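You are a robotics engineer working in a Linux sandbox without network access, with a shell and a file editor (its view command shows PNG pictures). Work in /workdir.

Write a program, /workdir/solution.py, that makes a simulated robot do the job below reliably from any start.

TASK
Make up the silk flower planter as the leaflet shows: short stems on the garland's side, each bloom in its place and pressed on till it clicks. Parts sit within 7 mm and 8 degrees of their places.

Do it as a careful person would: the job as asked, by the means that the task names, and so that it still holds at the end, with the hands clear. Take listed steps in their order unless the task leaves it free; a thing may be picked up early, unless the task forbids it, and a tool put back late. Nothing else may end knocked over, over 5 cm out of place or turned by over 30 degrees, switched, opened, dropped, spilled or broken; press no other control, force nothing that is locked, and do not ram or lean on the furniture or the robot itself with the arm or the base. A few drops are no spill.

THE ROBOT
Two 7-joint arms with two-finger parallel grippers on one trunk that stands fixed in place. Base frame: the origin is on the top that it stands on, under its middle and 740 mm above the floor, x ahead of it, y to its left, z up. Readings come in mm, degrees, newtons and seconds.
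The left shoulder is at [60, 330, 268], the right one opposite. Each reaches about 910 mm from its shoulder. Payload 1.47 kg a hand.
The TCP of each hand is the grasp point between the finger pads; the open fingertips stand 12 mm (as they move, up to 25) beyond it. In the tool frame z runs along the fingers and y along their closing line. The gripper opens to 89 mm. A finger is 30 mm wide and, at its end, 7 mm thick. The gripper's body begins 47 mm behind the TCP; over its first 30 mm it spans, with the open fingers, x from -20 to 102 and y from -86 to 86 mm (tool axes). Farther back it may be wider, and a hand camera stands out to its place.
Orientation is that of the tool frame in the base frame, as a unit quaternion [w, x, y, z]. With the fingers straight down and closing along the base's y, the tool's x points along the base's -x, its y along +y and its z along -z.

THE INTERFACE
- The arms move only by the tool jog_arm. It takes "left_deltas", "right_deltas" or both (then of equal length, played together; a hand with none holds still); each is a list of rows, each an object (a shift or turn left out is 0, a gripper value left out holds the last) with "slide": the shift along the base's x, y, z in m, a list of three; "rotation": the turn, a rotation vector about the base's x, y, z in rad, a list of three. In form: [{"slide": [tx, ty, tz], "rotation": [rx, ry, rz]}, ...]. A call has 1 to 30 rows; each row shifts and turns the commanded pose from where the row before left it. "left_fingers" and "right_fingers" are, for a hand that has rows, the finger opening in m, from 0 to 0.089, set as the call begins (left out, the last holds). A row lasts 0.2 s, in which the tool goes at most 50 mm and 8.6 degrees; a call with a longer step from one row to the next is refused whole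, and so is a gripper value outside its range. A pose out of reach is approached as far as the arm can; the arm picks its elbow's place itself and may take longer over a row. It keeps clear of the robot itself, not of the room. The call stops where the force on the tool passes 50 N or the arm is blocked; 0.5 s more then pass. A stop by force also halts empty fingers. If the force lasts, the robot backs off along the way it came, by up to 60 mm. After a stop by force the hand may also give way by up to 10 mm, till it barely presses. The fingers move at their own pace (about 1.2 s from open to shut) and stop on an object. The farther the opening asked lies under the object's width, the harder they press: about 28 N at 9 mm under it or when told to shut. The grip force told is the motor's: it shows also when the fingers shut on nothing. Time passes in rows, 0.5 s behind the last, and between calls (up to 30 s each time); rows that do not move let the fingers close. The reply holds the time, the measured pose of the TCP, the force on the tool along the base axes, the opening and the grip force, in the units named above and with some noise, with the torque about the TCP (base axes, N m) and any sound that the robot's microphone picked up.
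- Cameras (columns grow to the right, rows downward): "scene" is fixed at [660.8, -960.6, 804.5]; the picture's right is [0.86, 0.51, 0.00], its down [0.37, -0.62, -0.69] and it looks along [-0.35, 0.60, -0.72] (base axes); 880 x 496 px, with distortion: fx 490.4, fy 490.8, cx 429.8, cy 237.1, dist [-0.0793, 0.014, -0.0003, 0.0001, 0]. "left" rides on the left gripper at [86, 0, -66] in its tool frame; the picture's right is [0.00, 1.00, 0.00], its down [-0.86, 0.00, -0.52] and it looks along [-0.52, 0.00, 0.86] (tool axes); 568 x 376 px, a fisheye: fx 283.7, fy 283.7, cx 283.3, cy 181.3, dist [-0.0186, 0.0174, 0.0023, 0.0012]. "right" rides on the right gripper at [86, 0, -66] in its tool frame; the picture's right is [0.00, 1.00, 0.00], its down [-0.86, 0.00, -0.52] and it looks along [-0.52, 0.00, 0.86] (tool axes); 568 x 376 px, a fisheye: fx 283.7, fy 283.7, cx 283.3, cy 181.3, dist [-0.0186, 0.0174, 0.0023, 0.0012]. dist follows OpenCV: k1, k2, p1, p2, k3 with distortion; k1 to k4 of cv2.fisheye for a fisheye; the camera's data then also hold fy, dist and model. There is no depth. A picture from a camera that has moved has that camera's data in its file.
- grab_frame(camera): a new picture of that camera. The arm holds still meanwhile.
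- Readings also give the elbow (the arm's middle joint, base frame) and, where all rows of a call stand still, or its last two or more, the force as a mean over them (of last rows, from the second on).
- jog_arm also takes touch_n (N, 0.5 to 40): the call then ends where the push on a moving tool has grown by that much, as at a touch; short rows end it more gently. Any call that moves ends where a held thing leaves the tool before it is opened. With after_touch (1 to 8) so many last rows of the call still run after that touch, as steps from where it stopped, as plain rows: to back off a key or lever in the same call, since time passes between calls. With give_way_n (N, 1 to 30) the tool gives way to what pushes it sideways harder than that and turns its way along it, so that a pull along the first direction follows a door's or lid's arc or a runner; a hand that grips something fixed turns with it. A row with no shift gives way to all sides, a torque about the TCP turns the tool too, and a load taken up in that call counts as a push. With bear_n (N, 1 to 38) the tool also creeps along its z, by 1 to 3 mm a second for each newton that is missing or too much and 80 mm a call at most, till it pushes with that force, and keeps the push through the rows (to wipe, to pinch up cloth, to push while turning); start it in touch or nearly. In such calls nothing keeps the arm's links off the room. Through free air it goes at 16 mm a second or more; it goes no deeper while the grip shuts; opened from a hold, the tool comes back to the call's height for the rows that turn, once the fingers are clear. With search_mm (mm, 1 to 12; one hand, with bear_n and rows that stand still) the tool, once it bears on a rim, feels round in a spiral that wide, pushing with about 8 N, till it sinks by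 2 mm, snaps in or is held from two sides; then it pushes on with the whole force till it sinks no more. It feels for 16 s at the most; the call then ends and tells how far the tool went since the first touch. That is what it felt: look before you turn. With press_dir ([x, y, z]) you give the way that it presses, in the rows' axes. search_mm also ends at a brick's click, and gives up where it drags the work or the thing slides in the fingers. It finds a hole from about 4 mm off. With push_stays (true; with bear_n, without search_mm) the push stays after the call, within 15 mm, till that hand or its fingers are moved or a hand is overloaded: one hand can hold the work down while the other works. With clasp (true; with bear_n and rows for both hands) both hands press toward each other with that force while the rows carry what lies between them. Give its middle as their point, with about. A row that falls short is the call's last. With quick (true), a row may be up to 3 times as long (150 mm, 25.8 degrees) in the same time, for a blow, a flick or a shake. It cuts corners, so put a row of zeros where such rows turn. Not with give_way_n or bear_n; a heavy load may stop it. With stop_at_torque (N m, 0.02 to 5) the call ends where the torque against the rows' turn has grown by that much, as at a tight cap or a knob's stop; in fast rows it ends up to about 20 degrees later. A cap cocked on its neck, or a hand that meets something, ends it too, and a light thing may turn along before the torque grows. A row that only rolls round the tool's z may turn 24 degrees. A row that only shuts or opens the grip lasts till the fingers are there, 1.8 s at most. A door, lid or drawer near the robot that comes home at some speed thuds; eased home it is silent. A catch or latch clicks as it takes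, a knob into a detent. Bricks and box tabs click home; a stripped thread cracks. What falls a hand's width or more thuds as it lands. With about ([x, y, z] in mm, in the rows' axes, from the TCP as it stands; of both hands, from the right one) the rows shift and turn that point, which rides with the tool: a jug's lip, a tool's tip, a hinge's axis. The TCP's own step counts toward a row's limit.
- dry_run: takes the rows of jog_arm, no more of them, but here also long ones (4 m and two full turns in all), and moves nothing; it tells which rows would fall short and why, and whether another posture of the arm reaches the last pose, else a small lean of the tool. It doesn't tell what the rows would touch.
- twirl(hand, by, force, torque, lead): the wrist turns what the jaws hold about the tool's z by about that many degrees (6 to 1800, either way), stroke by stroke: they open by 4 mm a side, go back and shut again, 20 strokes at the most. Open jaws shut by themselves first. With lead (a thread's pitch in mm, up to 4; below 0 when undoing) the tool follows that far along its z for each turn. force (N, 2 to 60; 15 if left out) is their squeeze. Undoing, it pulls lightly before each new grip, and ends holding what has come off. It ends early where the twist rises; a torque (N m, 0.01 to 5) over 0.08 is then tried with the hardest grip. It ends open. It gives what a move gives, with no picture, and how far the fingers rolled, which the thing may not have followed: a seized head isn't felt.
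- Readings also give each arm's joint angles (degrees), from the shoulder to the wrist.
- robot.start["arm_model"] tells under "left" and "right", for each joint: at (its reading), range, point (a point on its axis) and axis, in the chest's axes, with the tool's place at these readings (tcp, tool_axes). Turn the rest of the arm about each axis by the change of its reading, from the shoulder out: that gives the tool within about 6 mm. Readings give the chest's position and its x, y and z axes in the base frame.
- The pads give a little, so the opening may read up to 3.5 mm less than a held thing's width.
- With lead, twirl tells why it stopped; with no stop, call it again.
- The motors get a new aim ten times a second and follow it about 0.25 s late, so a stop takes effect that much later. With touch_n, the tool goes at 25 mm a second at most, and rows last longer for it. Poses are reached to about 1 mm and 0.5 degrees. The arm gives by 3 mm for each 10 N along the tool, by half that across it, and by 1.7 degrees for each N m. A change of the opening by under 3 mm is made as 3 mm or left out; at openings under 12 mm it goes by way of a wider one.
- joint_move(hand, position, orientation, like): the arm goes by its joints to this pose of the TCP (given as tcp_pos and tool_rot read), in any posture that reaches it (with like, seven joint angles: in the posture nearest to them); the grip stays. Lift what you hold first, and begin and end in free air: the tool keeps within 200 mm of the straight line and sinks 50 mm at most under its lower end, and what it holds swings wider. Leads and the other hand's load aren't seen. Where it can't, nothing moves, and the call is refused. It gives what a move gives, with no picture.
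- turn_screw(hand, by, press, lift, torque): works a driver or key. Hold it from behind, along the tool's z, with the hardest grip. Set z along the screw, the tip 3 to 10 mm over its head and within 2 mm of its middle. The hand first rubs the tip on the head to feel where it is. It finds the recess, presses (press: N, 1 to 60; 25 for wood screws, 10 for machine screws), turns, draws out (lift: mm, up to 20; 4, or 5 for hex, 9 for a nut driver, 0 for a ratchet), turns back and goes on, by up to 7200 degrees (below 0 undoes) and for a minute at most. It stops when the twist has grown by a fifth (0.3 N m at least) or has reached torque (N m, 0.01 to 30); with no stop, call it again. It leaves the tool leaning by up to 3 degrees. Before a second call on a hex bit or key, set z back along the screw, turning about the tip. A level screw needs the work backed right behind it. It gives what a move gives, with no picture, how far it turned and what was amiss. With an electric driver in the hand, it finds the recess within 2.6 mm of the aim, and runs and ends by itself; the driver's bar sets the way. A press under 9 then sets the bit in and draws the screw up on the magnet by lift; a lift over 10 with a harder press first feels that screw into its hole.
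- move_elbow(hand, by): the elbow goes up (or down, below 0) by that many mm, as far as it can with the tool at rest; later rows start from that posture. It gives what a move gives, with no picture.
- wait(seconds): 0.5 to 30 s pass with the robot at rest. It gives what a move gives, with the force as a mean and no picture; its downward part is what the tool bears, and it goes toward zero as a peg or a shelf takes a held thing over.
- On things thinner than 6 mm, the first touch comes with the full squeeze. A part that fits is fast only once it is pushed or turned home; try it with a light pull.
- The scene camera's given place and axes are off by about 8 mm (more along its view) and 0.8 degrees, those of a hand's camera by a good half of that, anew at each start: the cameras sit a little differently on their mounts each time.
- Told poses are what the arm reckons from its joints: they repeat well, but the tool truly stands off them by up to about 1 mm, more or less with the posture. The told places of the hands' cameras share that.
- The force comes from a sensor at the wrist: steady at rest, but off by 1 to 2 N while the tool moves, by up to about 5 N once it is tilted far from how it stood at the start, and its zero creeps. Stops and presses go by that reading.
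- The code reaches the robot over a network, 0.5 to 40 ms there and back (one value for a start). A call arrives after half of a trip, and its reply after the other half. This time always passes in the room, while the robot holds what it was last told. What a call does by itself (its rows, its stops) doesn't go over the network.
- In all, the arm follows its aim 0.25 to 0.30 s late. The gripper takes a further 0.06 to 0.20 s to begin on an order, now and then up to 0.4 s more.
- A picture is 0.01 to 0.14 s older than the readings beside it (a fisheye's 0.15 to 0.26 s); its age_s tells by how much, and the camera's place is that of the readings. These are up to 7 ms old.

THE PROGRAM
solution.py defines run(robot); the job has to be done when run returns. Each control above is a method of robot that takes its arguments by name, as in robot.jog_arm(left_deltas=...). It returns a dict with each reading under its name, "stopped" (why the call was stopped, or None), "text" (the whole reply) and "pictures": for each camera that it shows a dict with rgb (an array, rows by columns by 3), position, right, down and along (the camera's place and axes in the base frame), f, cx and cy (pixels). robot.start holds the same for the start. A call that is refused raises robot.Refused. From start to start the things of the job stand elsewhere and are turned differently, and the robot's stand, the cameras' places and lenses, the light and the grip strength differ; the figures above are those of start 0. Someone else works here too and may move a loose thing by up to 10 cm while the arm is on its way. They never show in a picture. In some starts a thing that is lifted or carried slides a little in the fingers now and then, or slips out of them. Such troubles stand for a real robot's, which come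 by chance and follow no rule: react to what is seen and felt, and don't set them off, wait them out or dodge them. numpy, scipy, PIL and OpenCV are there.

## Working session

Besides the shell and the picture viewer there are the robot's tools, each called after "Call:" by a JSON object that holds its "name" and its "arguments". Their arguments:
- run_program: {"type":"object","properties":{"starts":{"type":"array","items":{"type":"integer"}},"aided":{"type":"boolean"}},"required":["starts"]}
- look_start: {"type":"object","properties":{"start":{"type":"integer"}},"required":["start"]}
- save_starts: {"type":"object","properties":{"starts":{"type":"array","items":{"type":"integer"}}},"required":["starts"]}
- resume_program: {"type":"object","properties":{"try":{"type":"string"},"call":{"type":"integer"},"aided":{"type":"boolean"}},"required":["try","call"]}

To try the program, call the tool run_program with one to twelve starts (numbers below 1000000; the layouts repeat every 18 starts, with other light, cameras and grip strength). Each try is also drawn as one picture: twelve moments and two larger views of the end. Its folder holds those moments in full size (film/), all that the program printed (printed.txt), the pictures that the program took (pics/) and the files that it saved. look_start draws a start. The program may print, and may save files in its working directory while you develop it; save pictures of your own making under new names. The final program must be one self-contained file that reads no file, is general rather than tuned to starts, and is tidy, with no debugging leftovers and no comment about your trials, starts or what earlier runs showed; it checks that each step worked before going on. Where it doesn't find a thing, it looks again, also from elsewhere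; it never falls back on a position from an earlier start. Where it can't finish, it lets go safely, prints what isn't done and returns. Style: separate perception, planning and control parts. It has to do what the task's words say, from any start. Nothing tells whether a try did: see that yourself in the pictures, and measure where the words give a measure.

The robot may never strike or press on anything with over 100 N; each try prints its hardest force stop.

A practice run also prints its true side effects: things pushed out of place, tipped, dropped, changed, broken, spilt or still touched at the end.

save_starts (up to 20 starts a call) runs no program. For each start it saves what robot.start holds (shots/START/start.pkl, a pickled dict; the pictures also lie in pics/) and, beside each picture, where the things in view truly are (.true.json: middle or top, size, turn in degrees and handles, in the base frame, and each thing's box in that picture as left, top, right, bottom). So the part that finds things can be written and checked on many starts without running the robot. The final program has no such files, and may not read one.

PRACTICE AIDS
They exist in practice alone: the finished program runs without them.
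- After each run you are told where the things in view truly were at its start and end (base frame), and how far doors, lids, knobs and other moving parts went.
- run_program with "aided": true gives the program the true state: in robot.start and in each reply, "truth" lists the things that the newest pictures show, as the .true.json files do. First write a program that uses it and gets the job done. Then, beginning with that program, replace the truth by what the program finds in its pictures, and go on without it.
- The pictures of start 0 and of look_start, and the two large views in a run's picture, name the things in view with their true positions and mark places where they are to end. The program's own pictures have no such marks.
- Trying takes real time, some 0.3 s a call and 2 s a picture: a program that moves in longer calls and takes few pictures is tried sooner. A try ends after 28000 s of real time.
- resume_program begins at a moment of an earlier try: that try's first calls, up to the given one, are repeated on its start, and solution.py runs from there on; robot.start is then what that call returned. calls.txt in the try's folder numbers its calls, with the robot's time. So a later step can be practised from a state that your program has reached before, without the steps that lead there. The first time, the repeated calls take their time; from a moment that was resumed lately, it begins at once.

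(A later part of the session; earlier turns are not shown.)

```bash
cd /workdir && cat src/c_view.py src/d_fit.py
```

```text
# ======================================================================================
# Perception
# ======================================================================================

class Camera:
    """What is learnt about a camera: how it sits off its told place, and how the table's colour looks to it."""

    def __init__(self):
        self.correction = np.zeros(6)
        self.table_tints = []


def tints(rgb):
    """Lightness, blueness and greenness on a logarithmic scale."""
    r, g, b = np.moveaxis(np.log(rgb + 6), -1, 0)
    return np.stack([g, b - r, g - (r + b) / 2], -1)


def table_tint(tint):
    """The tint of the table: the commonest one among the bluest pixels."""
    lit = tint[tint[:, 0] > np.percentile(tint[:, 0], 90) - 1.0]
    usual = np.median(lit[lit[:, 1] > np.percentile(lit[:, 1], 92) - 0.1], 0)
    for _ in range(3):
        usual = np.median(lit[np.abs(lit[:, 1] - usual[1]) < 0.09], 0)
    return usual


def colour_classes(tint, near_robot):
    """The class of each pixel, from its tint less the table's."""
    light, blue, green = np.moveaxis(tint, -1, 0)
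    rules = [((green > 0.15) & (green > -0.85 * blue), GREEN), ((green > 0.15) & (green > -0.42 * blue), OLIVE),
             ((green < -0.18) & (blue < green), RED), (green < -0.18, PURPLE),
             ((blue < -0.75) & (green > 0.33 + 0.17 * np.maximum(blue, -1.3)), YELLOW),
             (light < np.where(near_robot, -1.1, -1.8), 0),
             (blue < -0.57 + 0.35 * np.clip(light, -0.3, 0.35), WOOD), (blue < -0.15, WHITE)]
    return np.select(*zip(*rules), TABLE).astype(np.uint8)


class View:
    """One picture, with its camera and with the spheres that stand for the robot in it."""

    def __init__(self, picture, camera, robot_spheres):
        self.rgb = np.asarray(picture["rgb"], np.float32)
        self.size = np.array(self.rgb.shape[1::-1])
        self.focal = np.array([picture["f"], picture.get("fy", picture["f"])])
        self.centre = np.array([picture["cx"], picture["cy"]])
        self.lens = np.array([*picture.get("dist", ()), 0, 0, 0, 0, 0], float)
        self.fisheye = picture.get("model") == "fisheye"
        axes = np.column_stack([picture["right"], picture["down"], picture["along"]])
        self.told = Pose(picture["position"], Rotation.from_matrix(axes).as_matrix())
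        self.camera, self.robot_spheres = camera, robot_spheres
        self.tint = tints(cv2.GaussianBlur(self.rgb, (0, 0), 0.7))
        self.renew()

    def renew(self):
        """Take in what is now known about the camera."""
        self.pose = self.told.nudged(self.camera.correction)
        self.hidden = self.covered(self.robot_spheres) | (self.rgb.max(-1) < 3)
        if len(self.camera.table_tints) < 7:
            self.camera.table_tints.append(table_tint(self.tint[~self.hidden][::9]))
        usual = np.percentile(self.camera.table_tints, 60, axis=0)
        near_robot = cv2.dilate(self.hidden.astype(np.uint8), np.ones((41, 41))) > 0
        self.classes = colour_classes(self.tint - usual.astype(np.float32), near_robot) * ~self.hidden

    def _bent(self, angle):
        """The distance from the picture's middle, in focal lengths, of rays at this angle to the camera's axis."""
        k = self.lens
        if self.fisheye:
            return angle * np.polyval([k[3], k[2], k[1], k[0], 1], np.minimum(angle, 1.4) ** 2)
        slope = np.tan(np.minimum(angle, 1.3))
        return slope * np.polyval([k[4], k[1], k[0], 1], np.minimum(slope, 1.5) ** 2)

    def pixels(self, points, pose=None):
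        local = (pose or self.pose).into(points)
        aside = np.maximum(np.hypot(local[..., 0], local[..., 1]), 1e-9)
        scale = self._bent(np.arctan2(aside, local[..., 2])) / aside
        return local[..., :2] * scale[..., None] * self.focal + self.centre

    def on_level(self, pixels, height, pose=None):
        """Where the rays of these pixels meet a level plane."""
        pose = pose or self.pose
        flat = (np.asarray(pixels, float) - self.centre) / self.focal
        angles = np.linspace(0, 1.3, 400)
        angle = np.interp(norm(flat), self._bent(angles), angles)[..., None]
        rays = np.concatenate([unit(flat) * np.sin(angle), np.cos(angle)], -1) @ pose.R.T
        return pose.p + rays * ((height - pose.p[2]) / np.minimum(rays[..., 2], -1e-3))[..., None]

    def read(self, image, pixels):
        """The nearest values of an image as large as the picture; 0 outside."""
        x, y = np.rint(pixels[..., 0]).astype(int), np.rint(pixels[..., 1]).astype(int)
        inside = (x >= 0) & (y >= 0) & (x < self.size[0]) & (y < self.size[1])
        return image[y * inside, x * inside] * inside

    def colours(self, pixels):
        """Colours between the pixels, for a table of places."""
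        return cv2.remap(self.rgb, pixels.astype(np.float32), None, cv2.INTER_LINEAR)

    def covered(self, spheres):
        """The pixels that these spheres hide."""
        offsets, radii = spheres[:, :3] - self.pose.p, spheres[:, 3]
        distances = norm(offsets)
        ahead = (distances > radii + 12) & (offsets @ self.pose.R[:, 2] > 0.1 * distances)
        offsets, radii = offsets[ahead], radii[ahead] / np.sqrt(1 - (radii / distances)[ahead] ** 2)
        across = unit(np.cross(offsets, self.pose.R[:, 0]))
        sides = np.stack([across, np.cross(unit(offsets), across)], 1) * radii[:, None, None]
        rims = self.pixels(self.pose.p + offsets[:, None] + heading(np.arange(0, 360, 30.0))[:, :2] @ sides)
        mask = np.zeros(self.rgb.shape[:2], np.uint8)
        for rim in np.rint(np.clip(rims, -3000, 3000)).astype(np.int32):
            cv2.fillConvexPoly(mask, rim, 1)
        return mask > 0

    def behind(self, points, walls):
        """Which points lie behind one of the boxes."""
        reach = 1 - 1.5 / norm(points - self.pose.p)
        return np.any([wall.crossed(self.pose.p, points) < reach for wall in walls] + [reach > 1], 0)


def grid(*axes):
    return np.stack(np.meshgrid(*axes, indexing="ij"), -1).astype(float)


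@dataclass
class Table:
    """The frame has its x along the wall and its y toward it. The top spans low to high; the wall is at high y."""
    frame: Pose
    low: np.ndarray
    high: np.ndarray

    def holds(self, points, margin=0.0):
        local = self.frame.into(points)[..., :2]
        return np.all((local > self.low + margin) & (local < self.high - margin), -1)

    def points(self, step, heights=(0.0,)):
        return self.frame.out(grid(*(np.arange(low, high, step) for low, high in zip(self.low, self.high)), heights))


def find_table(view):
    """The table's top, from the straight edges of its colour. The wall stands at the nearer edge ahead."""
    blue = cv2.morphologyEx((view.classes == TABLE).astype(np.uint8), cv2.MORPH_OPEN, np.ones((7, 7)))
    patches = [c[:, 0] for c in cv2.findContours(blue, cv2.RETR_EXTERNAL, cv2.CHAIN_APPROX_NONE)[0]
               if cv2.contourArea(c) > 1500]
    if not patches:
        raise Trouble("the table is not in the picture")
    pixels = np.vstack(patches)
    points = view.on_level(pixels, 0.0)
    true_edge = np.all((pixels > 3) & (pixels < view.size - 4), 1)
    yaws = np.arange(0, 360, 0.5)
    reach = points @ heading(yaws).T
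    extent = np.percentile(reach, 98, axis=0)
    support = (np.abs(reach[true_edge] - extent) < 10).sum(0)
    sides = np.argmax(support.reshape(4, -1).sum(0)) + np.arange(4) * len(yaws) // 4
    wall = min((k for k in sides if heading(yaws[k])[0] > 0.3), key=lambda k: extent[k])
    frame = upright((0, 0, 0), yaws[wall] - 90)
    low, high = np.percentile(frame.into(points)[:, :2], [1, 99], axis=0)
    return Table(frame, low, np.array([high[0], extent[wall]]))


RANGE = 640.0
BACKGROUND = TABLE | WHITE | WOOD


def shown(views, points, walls=(), grow=0):
    """The colour classes that each view shows at the points, and within so many pixels of them."""
    table = np.zeros((len(views), *points.shape[:-1]), np.uint8)
    for row, view in zip(table, views):
        classes = view.classes
        for axis in (0, 1):
            classes = np.bitwise_or.reduce([np.roll(classes, by, axis) for by in range(-grow, grow + 1)])
        row[...] = view.read(classes * (view.classes > 0), view.pixels(points)) * (norm(points - view.pose.p) < RANGE)
        if walls:
            row[row > 0] *= ~view.behind(points[row > 0], walls)
    return table


def votes(classes, colours, against=BACKGROUND):
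    """For each point, how many views show one of the colours there and how many show that it isn't."""
    return (classes & colours > 0).sum(0), ((classes & colours == 0) & (classes & against > 0)).sum(0)


def silhouette(eye, pieces, spacing):
    """Points along the joint outline of convex pieces (each given by its corners) as seen from the eye,
    the ways that lead out of it there, and the number of each point's piece."""
    middle = np.vstack(pieces).mean(0)
    frame = Pose(eye, axes_from(middle - eye, (0.48, 0.6, 0.64)))
    if min(frame.into(corners)[:, 2].min() for corners in pieces) < 10:
        return np.zeros((0, 3)), np.zeros((0, 3)), np.zeros(0, int)

    def flattened(points):
        local = frame.into(points)
        return local[:, :2] / local[:, 2:] * norm(middle - eye)

    rows, rims = [], []
    for number, corners in enumerate(pieces):
        flat = flattened(corners)
        ring = cv2.convexHull(flat.astype(np.float32), returnPoints=False)[:, 0]
        ring = np.append(ring, ring[0])
        travelled = np.concatenate([[0], np.cumsum(norm(np.diff(flat[ring], axis=0)) + 1e-6)])
        at = np.interp(np.arange(spacing / 2, travelled[-1], spacing), travelled, np.arange(len(ring)))
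        a, b = corners[ring[at.astype(int)]], corners[ring[at.astype(int) + 1]]
        rows.append(np.column_stack([a + (at % 1)[:, None] * (b - a), b - a, np.full(len(at), number)]))
        rims.append(flat[ring])
    rows = np.vstack(rows)
    points, numbers = rows[:, :3], rows[:, 6].astype(int)
    normals = unit(np.cross(rows[:, 3:6], points - eye))
    beside, outer = flattened(points + 1.5 * normals), np.ones(len(points), bool)
    for rim in rims:
        run, offset = np.diff(rim, axis=0), beside[:, None] - rim[:-1]
        outer &= np.any(run[:, 0] * offset[..., 1] < run[:, 1] * offset[..., 0], 1)
    return points[outer], normals[outer], numbers[outer]


def edges(view, points, normals, colours, reach):
    """How far out along the normals the colours end (nan where they don't), and the size of a pixel there."""
    pixel = norm(points - view.pose.p) / view.focal[0]
    half = int(min(2 * reach / pixel.min(), 60)) + 7
    offsets = np.arange(-half, half + 1) * pixel[:, None] / 2
    pixels = view.pixels(points[:, None] + offsets[..., None] * normals[:, None])
    classes = view.read(view.classes, pixels)
    inside = classes & colours[:, None] > 0
    outside = (classes > 0) & ~inside
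    k = np.arange(3, 2 * half - 4)
    ends = inside[:, k] & inside[:, k - 2] & ~inside[:, k + 1] & outside[:, k + 2] & outside[:, k + 4]
    at = k[np.argmin(np.where(ends, np.abs(k - half), np.inf), 1)]
    rows = np.arange(len(points))[:, None]
    profile = view.colours(pixels[rows, at[:, None] + np.arange(-3, 5)])
    contrast = profile[:, :1] - profile[:, -1:]
    share = ((profile - profile[:, -1:]) * contrast).sum(-1) / ((contrast ** 2).sum(-1) + 1e-6)
    found = offsets[rows[:, 0], at] + (np.clip(share, 0, 1).sum(1) - 3.5) * pixel / 2
    return np.where(ends.any(1), found, np.nan), pixel


def outline_offsets(thing, views, walls, reach):
    """Rows of point, normal, offset of the edge found there, and its uncertainty, over all outlines in view."""
    solids, colours, exactness = zip(*thing.pieces())
    pieces, colours, exactness = [solid.corners() for solid in solids], np.array(colours), np.array(exactness)
    probes = np.vstack([corners[::max(len(corners) // 8, 1)] for corners in pieces] + [thing.middle])
    rows = [np.zeros((0, 8))]
    for view in views:
        if norm(thing.middle - view.pose.p) > RANGE or not view.read(view.classes, view.pixels(probes)).any():
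            continue
        points, normals, numbers = silhouette(view.pose.p, pieces, 8.0 if isinstance(thing, Crate) else 2.5)
        clear = ~view.behind(points, walls)
        for out in (-1.5, 2.5):
            clear &= view.read(view.classes, view.pixels(points + out * normals)) > 0
        if clear.any():
            points, normals, numbers = points[clear], normals[clear], numbers[clear]
            offsets, pixel = edges(view, points, normals, colours[numbers], reach)
            rows.append(np.column_stack([points, normals, offsets, np.hypot(exactness[numbers], 0.5 * pixel)]))
    return np.vstack(rows)


ON_TABLE = (20, 20, 1e-3, 1e-3, 1e-3, 10)
ANYHOW = (10, 10, 10, 15, 15, 15)


def fit(thing, views, walls=(), doubt=ANYHOW, pivot=None, reaches=(8, 5, 3, 2)):
    """The thing moved till its outlines meet the edges in the pictures, and the share of them that then do.

    Its place is in doubt by so many mm and degrees along and about the pivot's axes."""
    pivot = pivot or Pose(thing.middle)
    moved, share = np.zeros(6), 0.0
    for reach in reaches:
        now = pivot.nudged(moved)
        rows = outline_offsets(thing.placed(now * pivot.inverse()), views, walls, reach)
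        found = rows[np.isfinite(rows[:, 6])]
        if len(found) < 12:
            return thing, 0.0
        points, normals, offsets, sigma = found[:, :3], found[:, 3:6], found[:, 6], found[:, 7]
        J = np.hstack([normals @ pivot.R, np.radians(np.cross(points - now.p, normals) @ pivot.R)])
        prior = np.diag(1.0 / np.square(doubt))
        step = np.zeros(6)
        for tolerance in (reach / 2, reach / 3, reach / 5, reach / 8):
            weights = 0.2 / sigma ** 2 / (1 + ((offsets - J @ step) / np.maximum(1.5 * sigma, tolerance)) ** 2)
            step = np.linalg.solve(J.T * weights @ J + prior, J.T @ (weights * offsets) - prior @ moved)
        moved += step
        share = (np.abs(offsets - J @ step) < 2.5 * sigma).sum() / (len(rows) + 10)
    return thing.placed(pivot.nudged(moved) * pivot.inverse()), share


def rectangle_matches(evidence, step, inside, outside, yaws):
    """The best places (score, cell, yaw) for a rectangle on evidence of 1 with its rim on evidence of -1."""
    radius = int(np.abs(outside).max() * 1.25 / step) + 2
    offsets = grid(*[np.arange(-radius, radius + 1) * step] * 2, [0])[:, :, 0]
    scores = []
    for yaw in yaws:
        x, y, _ = np.moveaxis(offsets @ turn(UP, yaw), -1, 0)
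        within, rim = ((x > x0) & (x < x1) & (y > y0) & (y < y1) for x0, x1, y0, y1 in (inside, outside))
        kernel = within / within.sum() - (rim & ~within) / (rim & ~within).sum()
        scores.append(cv2.filter2D(evidence, -1, kernel / 2, borderType=cv2.BORDER_CONSTANT))
    best = np.max(scores, 0)
    peaks = np.argwhere((best == ndimage.maximum_filter(best, 17)) & (best > 0.4))
    return sorted(((best[i, j], (i, j), yaws[np.argmax([score[i, j] for score in scores])]) for i, j in peaks), reverse=True)[:3]


def find_crate(kind, views, table, walls=(), floor=0.0, least=0.95):
    """A crate, by its outline in the views laid together at the height of its top; None if it isn't seen."""
    if kind == "leaflet":
        height, x, yaws = 0.0, LEAFLET[0] / 2, range(-90, 90, 3)
        inside, outside = (-x, x, 0, 60), (-x - 25, x + 25, -25, 60)
    else:
        height, x, y, yaws = floor + SIZES[kind][2], SIZES[kind][0] / 2, SIZES[kind][1] / 2, range(0, 180, 3)
        inside, outside = (-x, x, -y, y), (-x - 14, x + 14, -y - 14, y + 14)
    cells = table.points(5.0, [height])[:, :, 0]
    colours, against = {"planter": (WHITE, TABLE), "holder": (OLIVE, BACKGROUND), "leaflet": (255 ^ TABLE, TABLE)}.get(
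        kind, (WOOD, BACKGROUND))
    yes, no = votes(shown(views, cells, walls), colours, against)
    found = []
    for score, cell, yaw in rectangle_matches((yes - 3 * no) / np.maximum(yes + 3 * no, 1), 5.0, inside, outside, yaws):
        crate = Crate(kind, Pose(level(cells[cell]) + floor * UP, table.frame.R @ turn(UP, yaw)))
        crate, share = fit(crate, views, walls, ON_TABLE, reaches=(12, 6, 3))
        found.append((score + share, crate))
    worth, crate = max(found, key=lambda pair: pair[0], default=(0, None))
    return crate if worth > least else None


def find_holes(view, holder, reach):
    """The holder's empty holes that show in the view: their numbers and pixels."""
    numbers, pixels = [], []
    offsets = grid(*[np.arange(-reach - 9, reach + 9.1, 0.5)] * 2, [0])[:, :, 0]
    for number, hole in enumerate(holder.pose.out(HOLES)):
        sight = view.pose.p - hole
        if norm(sight) > 520 or angle_between(sight, UP) > 62:
            continue
        patch = view.pixels(hole + offsets)
        light, classes = view.colours(patch)[..., 1], view.read(view.classes, patch)
        if (classes == OLIVE).mean() < 0.3:
            continue
        top = np.median(light[classes == OLIVE])
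        blobs, count = ndimage.label(light < 0.55 * top)
        spots = []
        for label in range(1, count + 1):
            blob = blobs == label
            if not 30 < blob.sum() / 4 < 95:
                continue
            reach_out = ndimage.distance_transform_edt(~blob) / 2
            rim = (reach_out > 2.5) & (reach_out < 4)
            darkness = np.clip(0.85 - light / top, 0, 0.55) * (reach_out < 2)
            centre = np.tensordot(darkness, offsets, 2) / darkness.sum()
            if (classes[rim] == OLIVE).mean() > 0.9 and norm(offsets[blob] - centre).max() < 6.5 and norm(centre) < reach:
                spots.append(centre)
        if spots:
            numbers.append(number)
            pixels.append(view.pixels(hole + min(spots, key=norm)))
    return numbers, np.array(pixels)


def fit_holes(holder, views, cameras=(), reach=6.0):
    """The holder placed by its holes, and how many were seen. The cameras named are corrected along with it."""
    sightings = [(view, *find_holes(view, holder, reach)) for view in views]
    sightings = [sighting for sighting in sightings if sighting[1]]
    count = sum(len(numbers) for _, numbers, _ in sightings)
    if count < 2:
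        return holder, count

    def pose_for(x):
        return holder.pose.nudged([x[0], x[1], 0, 0, 0, x[2]])

    def misses(x):
        corrections = dict(zip(cameras, x[3:].reshape(-1, 6)))
        rows = [x[:3] / 10, (x[3:].reshape(-1, 6) / [4, 4, 8, 0.5, 0.5, 0.5]).ravel()]
        for view, numbers, pixels in sightings:
            eye = view.told.nudged(corrections.get(view.camera, view.camera.correction))
            holes = pose_for(x).out(HOLES[numbers])
            sigma = 0.25 + 0.15 * norm(holes - eye.p) ** 2 / (eye.p[2] - holes[:, 2]) / view.focal[0]
            rows.append(((view.on_level(pixels, holes[0, 2], eye) - holes)[:, :2] / sigma[:, None]).ravel())
        return np.concatenate(rows)

    start = np.concatenate([np.zeros(3)] + [camera.correction for camera in cameras])
    x = optimize.least_squares(misses, start, loss="soft_l1", f_scale=2.0).x
    for camera, correction in zip(cameras, x[3:].reshape(-1, 6)):
        camera.correction = correction
    fit_holes.res = misses(x)[3 + 6 * len(cameras):]
    return Crate("holder", pose_for(x)), count
```

```bash
cd /workdir && cat src/e_find.py src/k_kin.py src/l_body.py src/m_world.py src/n_route.py
```

```text
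class Hull:
    """The space over the table that no view shows to be empty, colour by colour, apart from what is known."""
    COARSE, FINE = 9.0, 3.0

    def __init__(self, views, table, crates, known):
        self.views, self.table = views, table
        self.walls = [wall for crate in crates for wall in crate.walls()]
        self.pale = [crate.box for crate in crates if crate.kind in ("planter", "leaflet")]
        self.solids = [solid for crate in crates for solid in crate.solids()] + known
        cells = table.points(self.COARSE, np.arange(self.COARSE / 2, 200, self.COARSE)).reshape(-1, 3)
        self.cells = cells[table.holds(cells, 10)]
        self.classes = shown(views, self.cells, grow=4)

    def _kept(self, points, colours, grow):
        classes = shown(self.views, points, self.walls, grow)
        if colours == WHITE:
            for row, view in zip(classes, self.views):
                eye = view.pose.p
                ground = eye + (points - eye) * (eye[2] / np.maximum(eye[2] - points[:, 2:], 1))
                pale = [np.isfinite(box.crossed(eye, points)) for box in self.pale] + [~self.table.holds(ground, 25)]
                row[np.any(pale, 0) & (row & WHITE > 0)] = 0
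        yes, no = votes(classes, colours)
        return points[(yes >= 2) & (yes >= 4 * no + 1)]

    def points(self, colours):
        yes, no = votes(self.classes, colours, TABLE)
        cells = self.cells[(yes >= 2) & (yes > 2 * no)]
        cells = self._kept(cells[clearance(self.solids, cells, 0.0) > -2], colours, 4)
        points = (cells[:, None] + self.FINE * grid(*[(-1, 0, 1)] * 3).reshape(-1, 3) @ self.table.frame.R.T).reshape(-1, 3)
        return self._kept(points[clearance(self.solids, points, 0.0) > 2.5], colours, 0)


def longest_line(points):
    """A point on, and the way of, the longest unbroken straight row of the points, and that row's points."""
    a = points[RANDOM.integers(len(points), size=4000)]
    b = points[RANDOM.integers(len(points), size=4000)]
    pairs = np.flatnonzero((norm(a - b) > 30) & (norm(a - b) < 170))[:700]
    best = (0, None)
    for start, way in zip(a[pairs], unit(b - a)[pairs]):
        along = (points - start) @ way
        close = (norm(points - start - along[:, None] * way) < 3.5) & (np.abs(along) < 190)
        filled = np.bincount(((along[close] + 190) / 5).astype(int), minlength=77)
        gains = np.cumsum(np.where(filled > 0, 1 + 0.03 * np.minimum(filled, 6), -0.8))
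        end = np.argmax(gains - np.minimum.accumulate(gains))
        begin = np.argmin(gains[:end + 1])
        if gains[end] - gains[begin] > best[0]:
            best = gains[end] - gains[begin], close & (along + 190 > 5 * begin + 5) & (along + 190 < 5 * end + 5)
    return points[best[1]] if best[0] > 11 else None


def stems_on_line(row, points, views, walls):
    """For each way along the row, the stem whose length and leaves suit the pictures best, with its worth."""
    middle = row.mean(0)
    line = np.linalg.svd(row - middle, full_matrices=False)[2][0]
    along = np.arange(-200.0, 200.0)
    for way in (line, -line):
        spots = middle + along[:, None] * way
        yes, no = votes(shown(views, spots, walls, grow=1), GREEN | OLIVE)
        evidence = np.where(spots[:, 2] < -3, -3, (yes - 2 * no) / np.maximum(yes + 2 * no, 2))
        offsets = points - middle
        aside = norm(offsets - (offsets @ way)[:, None] * way)
        leafy = np.histogram((offsets @ way)[(aside > 7) & (aside < 22)], np.append(along, 200))[0]
        options = []
        for kind, length in STEM_LENGTH.items():
            feet = np.arange(int(202 - length), 199)
            sums, leaves = np.cumsum(evidence), np.cumsum(leafy)
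            ends = feet + int(length)
            worth = (sums[ends] - sums[feet]) / 124 + 0.15 * np.minimum((leaves[ends - 38] - leaves[ends - 64]) / 40, 1)
            options.append((worth.max(), Part(kind, spots[feet[np.argmax(worth)]], way)))
        yield max(options, key=lambda pair: pair[0])


def find_stems(hull):
    points, stems = hull.points(GREEN), []
    for _ in range(9):
        row = longest_line(points) if len(points) > 20 else None
        if row is None:
            break
        options = []
        for worth, stem in stems_on_line(row, points, hull.views, hull.walls):
            stem, share = fit(stem, hull.views, hull.walls, reaches=(6, 4, 2))
            options.append((worth + share, share, stem))
        worth, share, stem = max(options, key=lambda option: option[0])
        stem.dbg = np.array([o[:2] for o in options]).ravel()
        points = points[cdist(points, row).min(1) > 2]
        taken = clearance([solid for seen in stems for solid in seen.solids()], stem.at(np.arange(0, stem.length, 4)), 0.0)
        if share > 0.35 and worth > 1.0 and (taken < 3).mean() < 0.45:
            stems.append(stem)
            points = points[clearance(stem.solids(), points, 0.0) > 4]
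    return stems


def find_blooms(hull, kind):
    """The blooms of one colour, taken as upright for now."""
    points, blooms = hull.points(COLOURS[kind]), []
    for _ in range(4):
        if len(points) < 250:
            break
        tries = points[RANDOM.integers(len(points), size=200)]
        middle = tries[np.argmax((cdist(tries, points) < 20).sum(1))]
        for _ in range(4):
            middle = points[norm(points - middle) < 26].mean(0)
        bloom, share = fit(Part(kind, middle - 27 * UP, UP), hull.views, hull.walls, (10, 10, 15, 1e-3, 1e-3, 1e-3))
        bloom.dbg = (round(share, 2), (norm(points - middle) < 26).sum())
        if share > 0.4 and (norm(points - bloom.middle) < 24).sum() > 350 and all(norm(bloom.middle - seen.middle) > 30 for seen in blooms):
            blooms.append(bloom)
        points = points[norm(points - middle) > 30]
    return blooms


class Kinematics:
    """One arm's joints. All methods work on many postures at once (rows of seven degrees)."""

    def __init__(self, model, chest):
        self.low, self.high = np.array(model["range"], float).T
        frame = Pose(chest)
        self.points, self.axes = [], []
        for point, axis, at in zip(model["point"], model["axis"], model["at"]):
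            self.points.append(frame.out(point))
            self.axes.append(frame.R @ unit(axis))
            frame = frame * Pose().turned(turn(axis, -at), np.array(point))
        self.points, self.axes = np.array(self.points), np.array(self.axes)
        tool_axes = Rotation.from_matrix(np.array(model["tool_axes"]).T).as_matrix()
        self.tool = frame * Pose(model["tcp"], tool_axes)
        self.shoulder = self.points[0]
        self._cross = np.array([np.cross(np.eye(3), a) for a in self.axes])

    def links(self, q):
        """Turn and shift of the foot and the seven links from the posture with all joints at 0."""
        q = np.radians(np.atleast_2d(q))
        R = np.empty((len(q), 8, 3, 3))
        t = np.zeros((len(q), 8, 3))
        R[:, 0] = np.eye(3)
        sin, versine = np.sin(q)[..., None, None], 1 - np.cos(q)[..., None, None]
        joint = np.eye(3) + sin * self._cross + versine * (self._cross @ self._cross)
        for i in range(7):
            R[:, i + 1] = R[:, i] @ joint[:, i]
            t[:, i + 1] = t[:, i] + (R[:, i] - R[:, i + 1]) @ self.points[i]
        return R, t

    def tool_poses(self, R, t):
        return t[:, 7] + R[:, 7] @ self.tool.p, R[:, 7] @ self.tool.R

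    def pose(self, q):
        p, R = self.tool_poses(*self.links(q))
        return Pose(p[0], R[0])

    def room(self, q):
        """Degrees to the nearest end of a joint's range."""
        return np.minimum(q - self.low, self.high - q).min(-1)

    def solve(self, p, R, seeds, steps=30, centring=0.0):
        """Postures near the seeds that put the tool at places p with axes R, and which of them do."""
        q = np.array(seeds, float)
        lever = 250.0
        middle, half = (self.low + self.high) / 2, (self.high - self.low) / 2
        for step in range(steps + 1):
            link_R, link_t = self.links(q)
            tool_p, tool_R = self.tool_poses(link_R, link_t)
            spin = Rotation.from_matrix(R @ tool_R.transpose(0, 2, 1)).as_rotvec()
            error = np.concatenate([(p - tool_p) / lever, spin], 1)
            size = norm(error)
            if step == steps or (not centring and size.max() < 2e-4):
                break
            axes = np.einsum("nkij,kj->nki", link_R[:, :7], self.axes)
            points = np.einsum("nkij,kj->nki", link_R[:, :7], self.points) + link_t[:, :7]
            Jt = np.concatenate([np.cross(axes, tool_p[:, None] - points) / lever, axes], 2)
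            J = Jt.transpose(0, 2, 1)
            pull = -centring * ((q - middle) / half) ** 3 * (step < steps - 6)
            damping = (1e-5 + 0.05 * np.minimum(size, 1) ** 2)[:, None, None] * np.eye(6)
            wanted = error[..., None] - J @ pull[..., None]
            move = (Jt @ np.linalg.solve(J @ Jt + damping, wanted))[..., 0] + pull
            move *= np.minimum(1, 0.6 / np.maximum(np.abs(move).max(1, keepdims=True), 1e-9))
            q = np.clip(q + np.degrees(move), self.low, self.high)
        return q, size < 2e-3


def mirrored(spheres, signs):
    return np.vstack([spheres, spheres * [*signs, 1]])


# The right arm's foot and first six links, from the shoulder, with all joints at 0. The left is its mirror image.
LINK_SPHERES = [
    beads((0, 0, -250, 52), (0, 0, -130, 50)),
    beads((0, 0, -90, 50), (0, 0, 0, 52)),
    beads((0, 82, 0, 54), (0, 78, 85, 48), (0, 0, 110, 50), (0, 0, 170, 47)),
    beads((0, 0, 205, 47), (52, 0, 293, 52)),
    beads((52, -82, 293, 52), (-20, -75, 355, 46), (-25, 0, 385, 46), (-25, 0, 440, 44)),
    beads((-25, 0, 470, 43), (-25, -50, 530, 38), (-25, -58, 635, 42)),
    beads((-25, 12, 635, 44), (-101, 0, 630, 44), (-101, 0, 700, 41)),
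]
BACK_OF_HAND = np.vstack([
    beads((0, 0, -175, 40), (0, 0, -150, 39)),
    mirrored(beads((0, 16, -125, 37), (2, 22, -95, 31), (4, 28, -70, 26)), (1, -1, 1)),
    beads((4, -40, -59, 13), (4, 40, -59, 13), spacing=1.6),
    mirrored(beads((-10, -40, -56, 11), (-10, 40, -56, 11), spacing=1.3) - [4, 0, 0, 0], (-1, 1, 1)) + [4, 0, 0, 0],
    mirrored(beads((-45, 7, -110, 17), (-45, 7, -92, 17), spacing=1.2), (1, -1, 1)),
    beads((42, 0, -118, 9), (76, 0, -94, 9), spacing=1.6),
    [(91, 0, -81, 20), (0, -44, -166, 12), (0, 44, -166, 12)],
])
FINGER_HALF_WIDTH = 15.5


def fingertip(opening):
    """How far the fingertips stand beyond the TCP."""
    return np.sqrt(55.0 ** 2 - (opening / 2 - 9) ** 2) - 30


def hand_spheres(opening):
    """The gripper at this opening as spheres in the tool frame."""
    y, tip = opening / 2, fingertip(opening)
    pad = [(x, y + 3.3, tip - z, 3.5) for x in np.linspace(-12.3, 12.3, 5) for z in np.linspace(3.3, 36, 6)]
    crank = np.interp(opening, (0, 44, 89), (44, 62, 78)), np.interp(opening, (0, 8, 44, 89), (-43, -45, -51, -70))
    finger = np.vstack([
        pad,
        beads((0, y + 6, tip - 15, 8), (0, y + 6, tip - 36, 8), spacing=1.3),
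        mirrored(beads((7, y + 11, tip - 45, 8), (7, 20, -75, 8), spacing=2.0)[:3], (-1, 1, 1)),
        beads((0, y + 19, tip - 53, 8), (0, *crank, 8), (0, 46, crank[1] - 14, 8), spacing=9),
        [(0, (y + 19 + crank[0]) / 2, (tip - 53 + crank[1]) / 2, 8)],
    ])
    return np.vstack([BACK_OF_HAND, mirrored(finger, (1, -1, 1))])


class Unexplored:
    """All that might stand on the table before it has been looked at. Nothing tall stands at the arms' feet."""

    def __init__(self, table, feet):
        self.table, self.feet = table, level(feet)
        self.bounds = np.array([-2000, -2000, 0]), np.array([2000, 2000, 275])

    def distance(self, points):
        top = np.interp(cdist(level(points), self.feet).min(1), (170, 260), (150, 275))
        return np.where(self.table.holds(points, -40), points[:, 2] - top, FAR)


def furniture(table, doubt):
    """The table and the wall, whose place is in doubt by so much."""
    return [Box(table.frame, (-2000, -2000, -300), (2000, 2000, 0)),
            Box(table.frame, (-2000, table.high[1] - doubt, -300), (2000, 2000, 1500))]


CAMERA_POLE = [Turned((-12, 0, 0), UP, [(0, 52), (105, 52), (150, 30), (640, 30), (650, 100), (950, 100)])]
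POLE_SPHERES = np.vstack([beads((-12, 0, 10, 62), (-12, 0, 100, 58)), beads((-12, 0, 140, 36), (-12, 0, 650, 36))])
FAR = 45.0


def clearance(solids, centres, radii):
    """The gap between each sphere and the nearest solid, FAR at the most."""
    points, reach = centres.reshape(-1, 3), np.broadcast_to(radii, centres.shape[:-1]).ravel()
    gaps = np.full(len(points), FAR)
    low, high = (points - (reach + FAR)[:, None]).T.copy(), (points + (reach + FAR)[:, None]).T.copy()
    for solid in solids:
        near = np.flatnonzero((low[2] < solid.bounds[1][2]) & (high[2] > solid.bounds[0][2]))
        for k in (0, 1):
            near = near[(low[k, near] < solid.bounds[1][k]) & (high[k, near] > solid.bounds[0][k])]
        if len(near):
            gaps[near] = np.minimum(gaps[near], solid.distance(points[near]) - reach[near])
    return gaps.reshape(centres.shape[:-1])


def carried(spheres, R, t):
    """Centres of these spheres for each of many turns and shifts."""
    return spheres[:, :3] @ R.transpose(0, 2, 1) + t[:, None]


class Arm(Kinematics):
    """An arm's joints together with its shape."""

    def __init__(self, hand, model, chest):
        super().__init__(model, chest)
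        side = 1 if hand == "right" else -1
        self.hand, self.refused = hand, []
        self.shape = [spheres * [1, side, 1, 1] + [*self.shoulder, 0] for spheres in LINK_SPHERES]
        self.link_of = np.concatenate([[k] * len(spheres) for k, spheres in enumerate(self.shape)])
        self.link_radii = np.concatenate([spheres[:, 3] for spheres in self.shape])
        self.flange = np.array([[*(level(self.shoulder) + 45 * heading(yaw)), 28] for yaw in range(0, 360, 30)])

    def link_centres(self, R, t):
        return np.concatenate([carried(spheres, R[:, k], t[:, k]) for k, spheres in enumerate(self.shape)], 1)

    def solids(self, q, tool_spheres):
        """The arm at rest as an obstacle."""
        centres = self.link_centres(*self.links(q))[0]
        links = np.column_stack([centres, self.link_radii])
        tool = np.column_stack([self.pose(q).out(tool_spheres[:, :3]), tool_spheres[:, 3]])
        return [Balls(links[self.link_of < 2]), Balls(links[(self.link_of >= 2) & (self.link_of < 5)]),
                Balls(links[self.link_of >= 5]), Balls(tool)]


class Space:
    """Where one arm may go, with its gripper and load as given, among the solids of the room and the robot."""
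    LINK_GAP, ROBOT_GAP, SELF_GAP, JOINT_GAP = 22.0, 22.0, 6.0, 7.0

    def __init__(self, arm, tool_spheres, room, robot):
        self.arm, self.tool_spheres, self.room, self.robot = arm, tool_spheres, room, robot

    def tool_gap(self, p, R):
        """The gap between the room and the gripper with its load, for many poses."""
        return clearance(self.room, carried(self.tool_spheres, R, p), self.tool_spheres[:, 3]).min(1)

    def arm_slack(self, q):
        """What is left of the safety gaps that concern the links and the robot itself."""
        arm = self.arm
        R, t = arm.links(q)
        p, tool_R = arm.tool_poses(R, t)
        links, radii = arm.link_centres(R, t), arm.link_radii
        moving = arm.link_of >= 2
        bulky = self.tool_spheres[(self.tool_spheres[:, 3] > 7.5)][::2]
        tool = carried(bulky, tool_R, p)
        slack = [clearance(self.room, links[:, moving], radii[moving]).min(1) - self.LINK_GAP,
                 clearance(self.robot, links[:, moving], radii[moving]).min(1) - self.ROBOT_GAP,
                 clearance(self.robot, tool, bulky[:, 3]).min(1) - self.ROBOT_GAP + 10,
                 3 * (arm.room(q) - self.JOINT_GAP), 3 * (q[:, 1] + 65)]
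        slack += [3 * (effort(q, posture) - 10) for posture in arm.refused]
        for near, far, far_radii, gap in (
                (arm.link_of <= 3, tool, bulky[:, 3], self.ROBOT_GAP),
                (arm.link_of == 4, tool, bulky[:, 3], self.SELF_GAP),
                (arm.link_of == 5, tool[:, bulky[:, 2] > -140], bulky[bulky[:, 2] > -140, 3], self.SELF_GAP),
                (arm.link_of <= 2, links[:, arm.link_of >= 5], radii[arm.link_of >= 5], self.SELF_GAP + 8),
                (arm.link_of <= 1, links[:, arm.link_of == 4], radii[arm.link_of == 4], self.SELF_GAP + 8)):
            a = links[:, near]
            square = (a * a).sum(-1)[:, :, None] + (far * far).sum(-1)[:, None] - 2 * a @ far.transpose(0, 2, 1)
            slack.append((np.sqrt(np.maximum(square, 0)) - radii[near, None] - far_radii).min((1, 2)) - gap)
        return np.min(slack, 0)

    def slack(self, q, gap):
        """Above 0 where the postures are free, with this gap round the gripper."""
        q = np.atleast_2d(q)
        return np.minimum(self.arm_slack(q), self.tool_gap(*self.arm.tool_poses(*self.arm.links(q))) - gap)


JOINT_WEIGHT = np.array([1.0, 1.0, 0.8, 0.8, 0.55, 0.55, 0.3])
TRAVEL_GAP = 22.0


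def effort(a, b):
    return norm((a - b) * JOINT_WEIGHT)


def strain(q):
    """How far postures are from an easy one: elbow up, joints well inside their ranges and out of line."""
    q = np.atleast_2d(q)
    return (0.5 * np.abs(q[:, 2]) + 0.25 * np.abs(q[:, 4]) + np.maximum(np.abs(q[:, 1]) - 65, 0)
            + 1.5 * np.maximum(np.abs(q[:, [0, 2, 4, 6]]) - 145, 0).sum(1)
            + 2.0 * np.maximum(45 - q[:, 3], 0) + 1.5 * np.maximum(25 - np.abs(q[:, 5]), 0)
            + 1.5 * np.maximum(q[:, 5] - 150, 0) + 1.5 * np.maximum(-65 - q[:, 5], 0))


def seed_postures(arm, p, count):
    """Rough postures from which to solve for each of the places p; count for each."""
    p = np.repeat(p, count, 0)
    way = np.degrees(np.arctan2(*(p - arm.shoulder)[:, [1, 0]].T)) * arm.axes[0][2]
    seeds = RANDOM.normal([0, 0, 0, 110, 0, 70, 0], [30, 25, 35, 20, 60, 45, 100], (len(p), 7))
    seeds[:, 0] += way
    return np.clip(seeds, arm.low + 10, arm.high - 10)


def postures(space, poses, count=10, near=None):
    """Free postures for the poses, as (index of the pose, joints, slack)."""
    p, R = np.array([pose.p for pose in poses]), np.array([pose.R for pose in poses])
    seeds = seed_postures(space.arm, p, count)
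    if near is not None:
        seeds[::count] = near
    index = np.repeat(np.arange(len(poses)), count)
    q, solved = space.arm.solve(p[index], R[index], seeds, steps=24, centring=0.25)
    index, q = index[solved], q[solved]
    slack = space.arm_slack(q) if len(q) else np.zeros(0)
    return index[slack > 0], q[slack > 0], slack[slack > 0]


def follow(space, q, poses):
    """The postures that straight moves through the poses lead to from q, or None where they are not free."""
    here, path = space.arm.pose(q), [q]
    for pose in poses:
        distance, angle = here.gap(pose)
        for share in np.linspace(0, 1, int(max(distance / 30, angle / 10)) + 2)[1:]:
            step = here.toward(pose, share)
            q, solved = space.arm.solve(step.p, step.R, path[-1][None], steps=8)
            if not solved[0] or np.abs(q[0] - path[-1]).max() > 28:
                return None
            path.append(q[0])
        here = pose
    path = np.array(path)
    return path if space.arm_slack(path).min() > min(-4, space.arm_slack(path[:1])[0] - 2) else None


def route(space, start, goal):
    """Postures to pass, each in a straight line of the joints, from start to goal; None if none is found."""
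    ends = np.array([start, goal])
    lack = np.maximum(1.0 - space.slack(ends, TRAVEL_GAP), 0)
    if lack.max() > TRAVEL_GAP + 6:
        return None

    def free(a, b):
        """The share of the way from a to b that is free. Near the ends, the gaps may be as small as there."""
        q = np.linspace(a, b, int(effort(a, b) / 1.2) + 2)
        pardon = np.max([lack[k] * np.clip(1.15 - effort(q, ends[k]) / 25, 0, 1) for k in (0, 1)], 0)
        for first in range(0, len(q), 24):
            hits = np.flatnonzero(space.slack(q[first:first + 24], TRAVEL_GAP) + pardon[first:first + 24] < 0)
            if len(hits):
                return max(first + hits[0] - 2, 0) / (len(q) - 1)
        return 1.0

    if free(start, goal) == 1:
        return [goal]
    trees = [[(start, None)], [(goal, None)]]
    for tree in trees:
        pose = space.arm.pose(tree[0][0])
        for rise in (60, 130, 220):
            q, solved = space.arm.solve(pose.p + rise * UP, pose.R, tree[-1][0][None])
            if solved[0] and free(tree[-1][0], q[0]) == 1:
                tree.append((q[0], tree[-1]))

    def grow(tree, target):
        parent = min(tree, key=lambda node: effort(node[0], target))
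        share = free(parent[0], target)
        if share == 1 or share * effort(parent[0], target) > 4:
            tree.append((parent[0] + share * (target - parent[0]), parent))
            return tree[-1], share == 1
        return None, False

    def trail(node):
        return [] if node is None else trail(node[1]) + [node[0]]

    for attempt in range(400):
        side = attempt % 2
        if attempt < 2:
            node = trees[side][-1]
        else:
            blend = start + RANDOM.random() * (goal - start)
            spread = min(20 + attempt / 3, 70) / JOINT_WEIGHT ** 0.7
            node, _ = grow(trees[side], np.clip(RANDOM.normal(blend, spread), space.arm.low, space.arm.high))
        if node is None:
            continue
        other, joined = grow(trees[1 - side], node[0])
        if joined:
            a, b = (node, other) if side == 0 else (other, node)
            return shortened(trail(a) + trail(b)[::-1][1:], free)[1:]
    return None


def shortened(path, free):
    for _ in range(2):
        kept = [path[0]]
        at = 0
        while at < len(path) - 1:
            at = next((k for k in range(len(path) - 1, at + 1, -1) if free(path[at], path[k]) == 1), at + 1)
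            kept.append(path[at])
        for k in range(1, len(kept) - 1):
            for share in (0.6, 0.3):
                nearer = kept[k] + share * ((kept[k - 1] + kept[k + 1]) / 2 - kept[k])
                if free(kept[k - 1], nearer) == 1 and free(nearer, kept[k + 1]) == 1:
                    kept[k] = nearer
                    break
        path = kept
    return path
```

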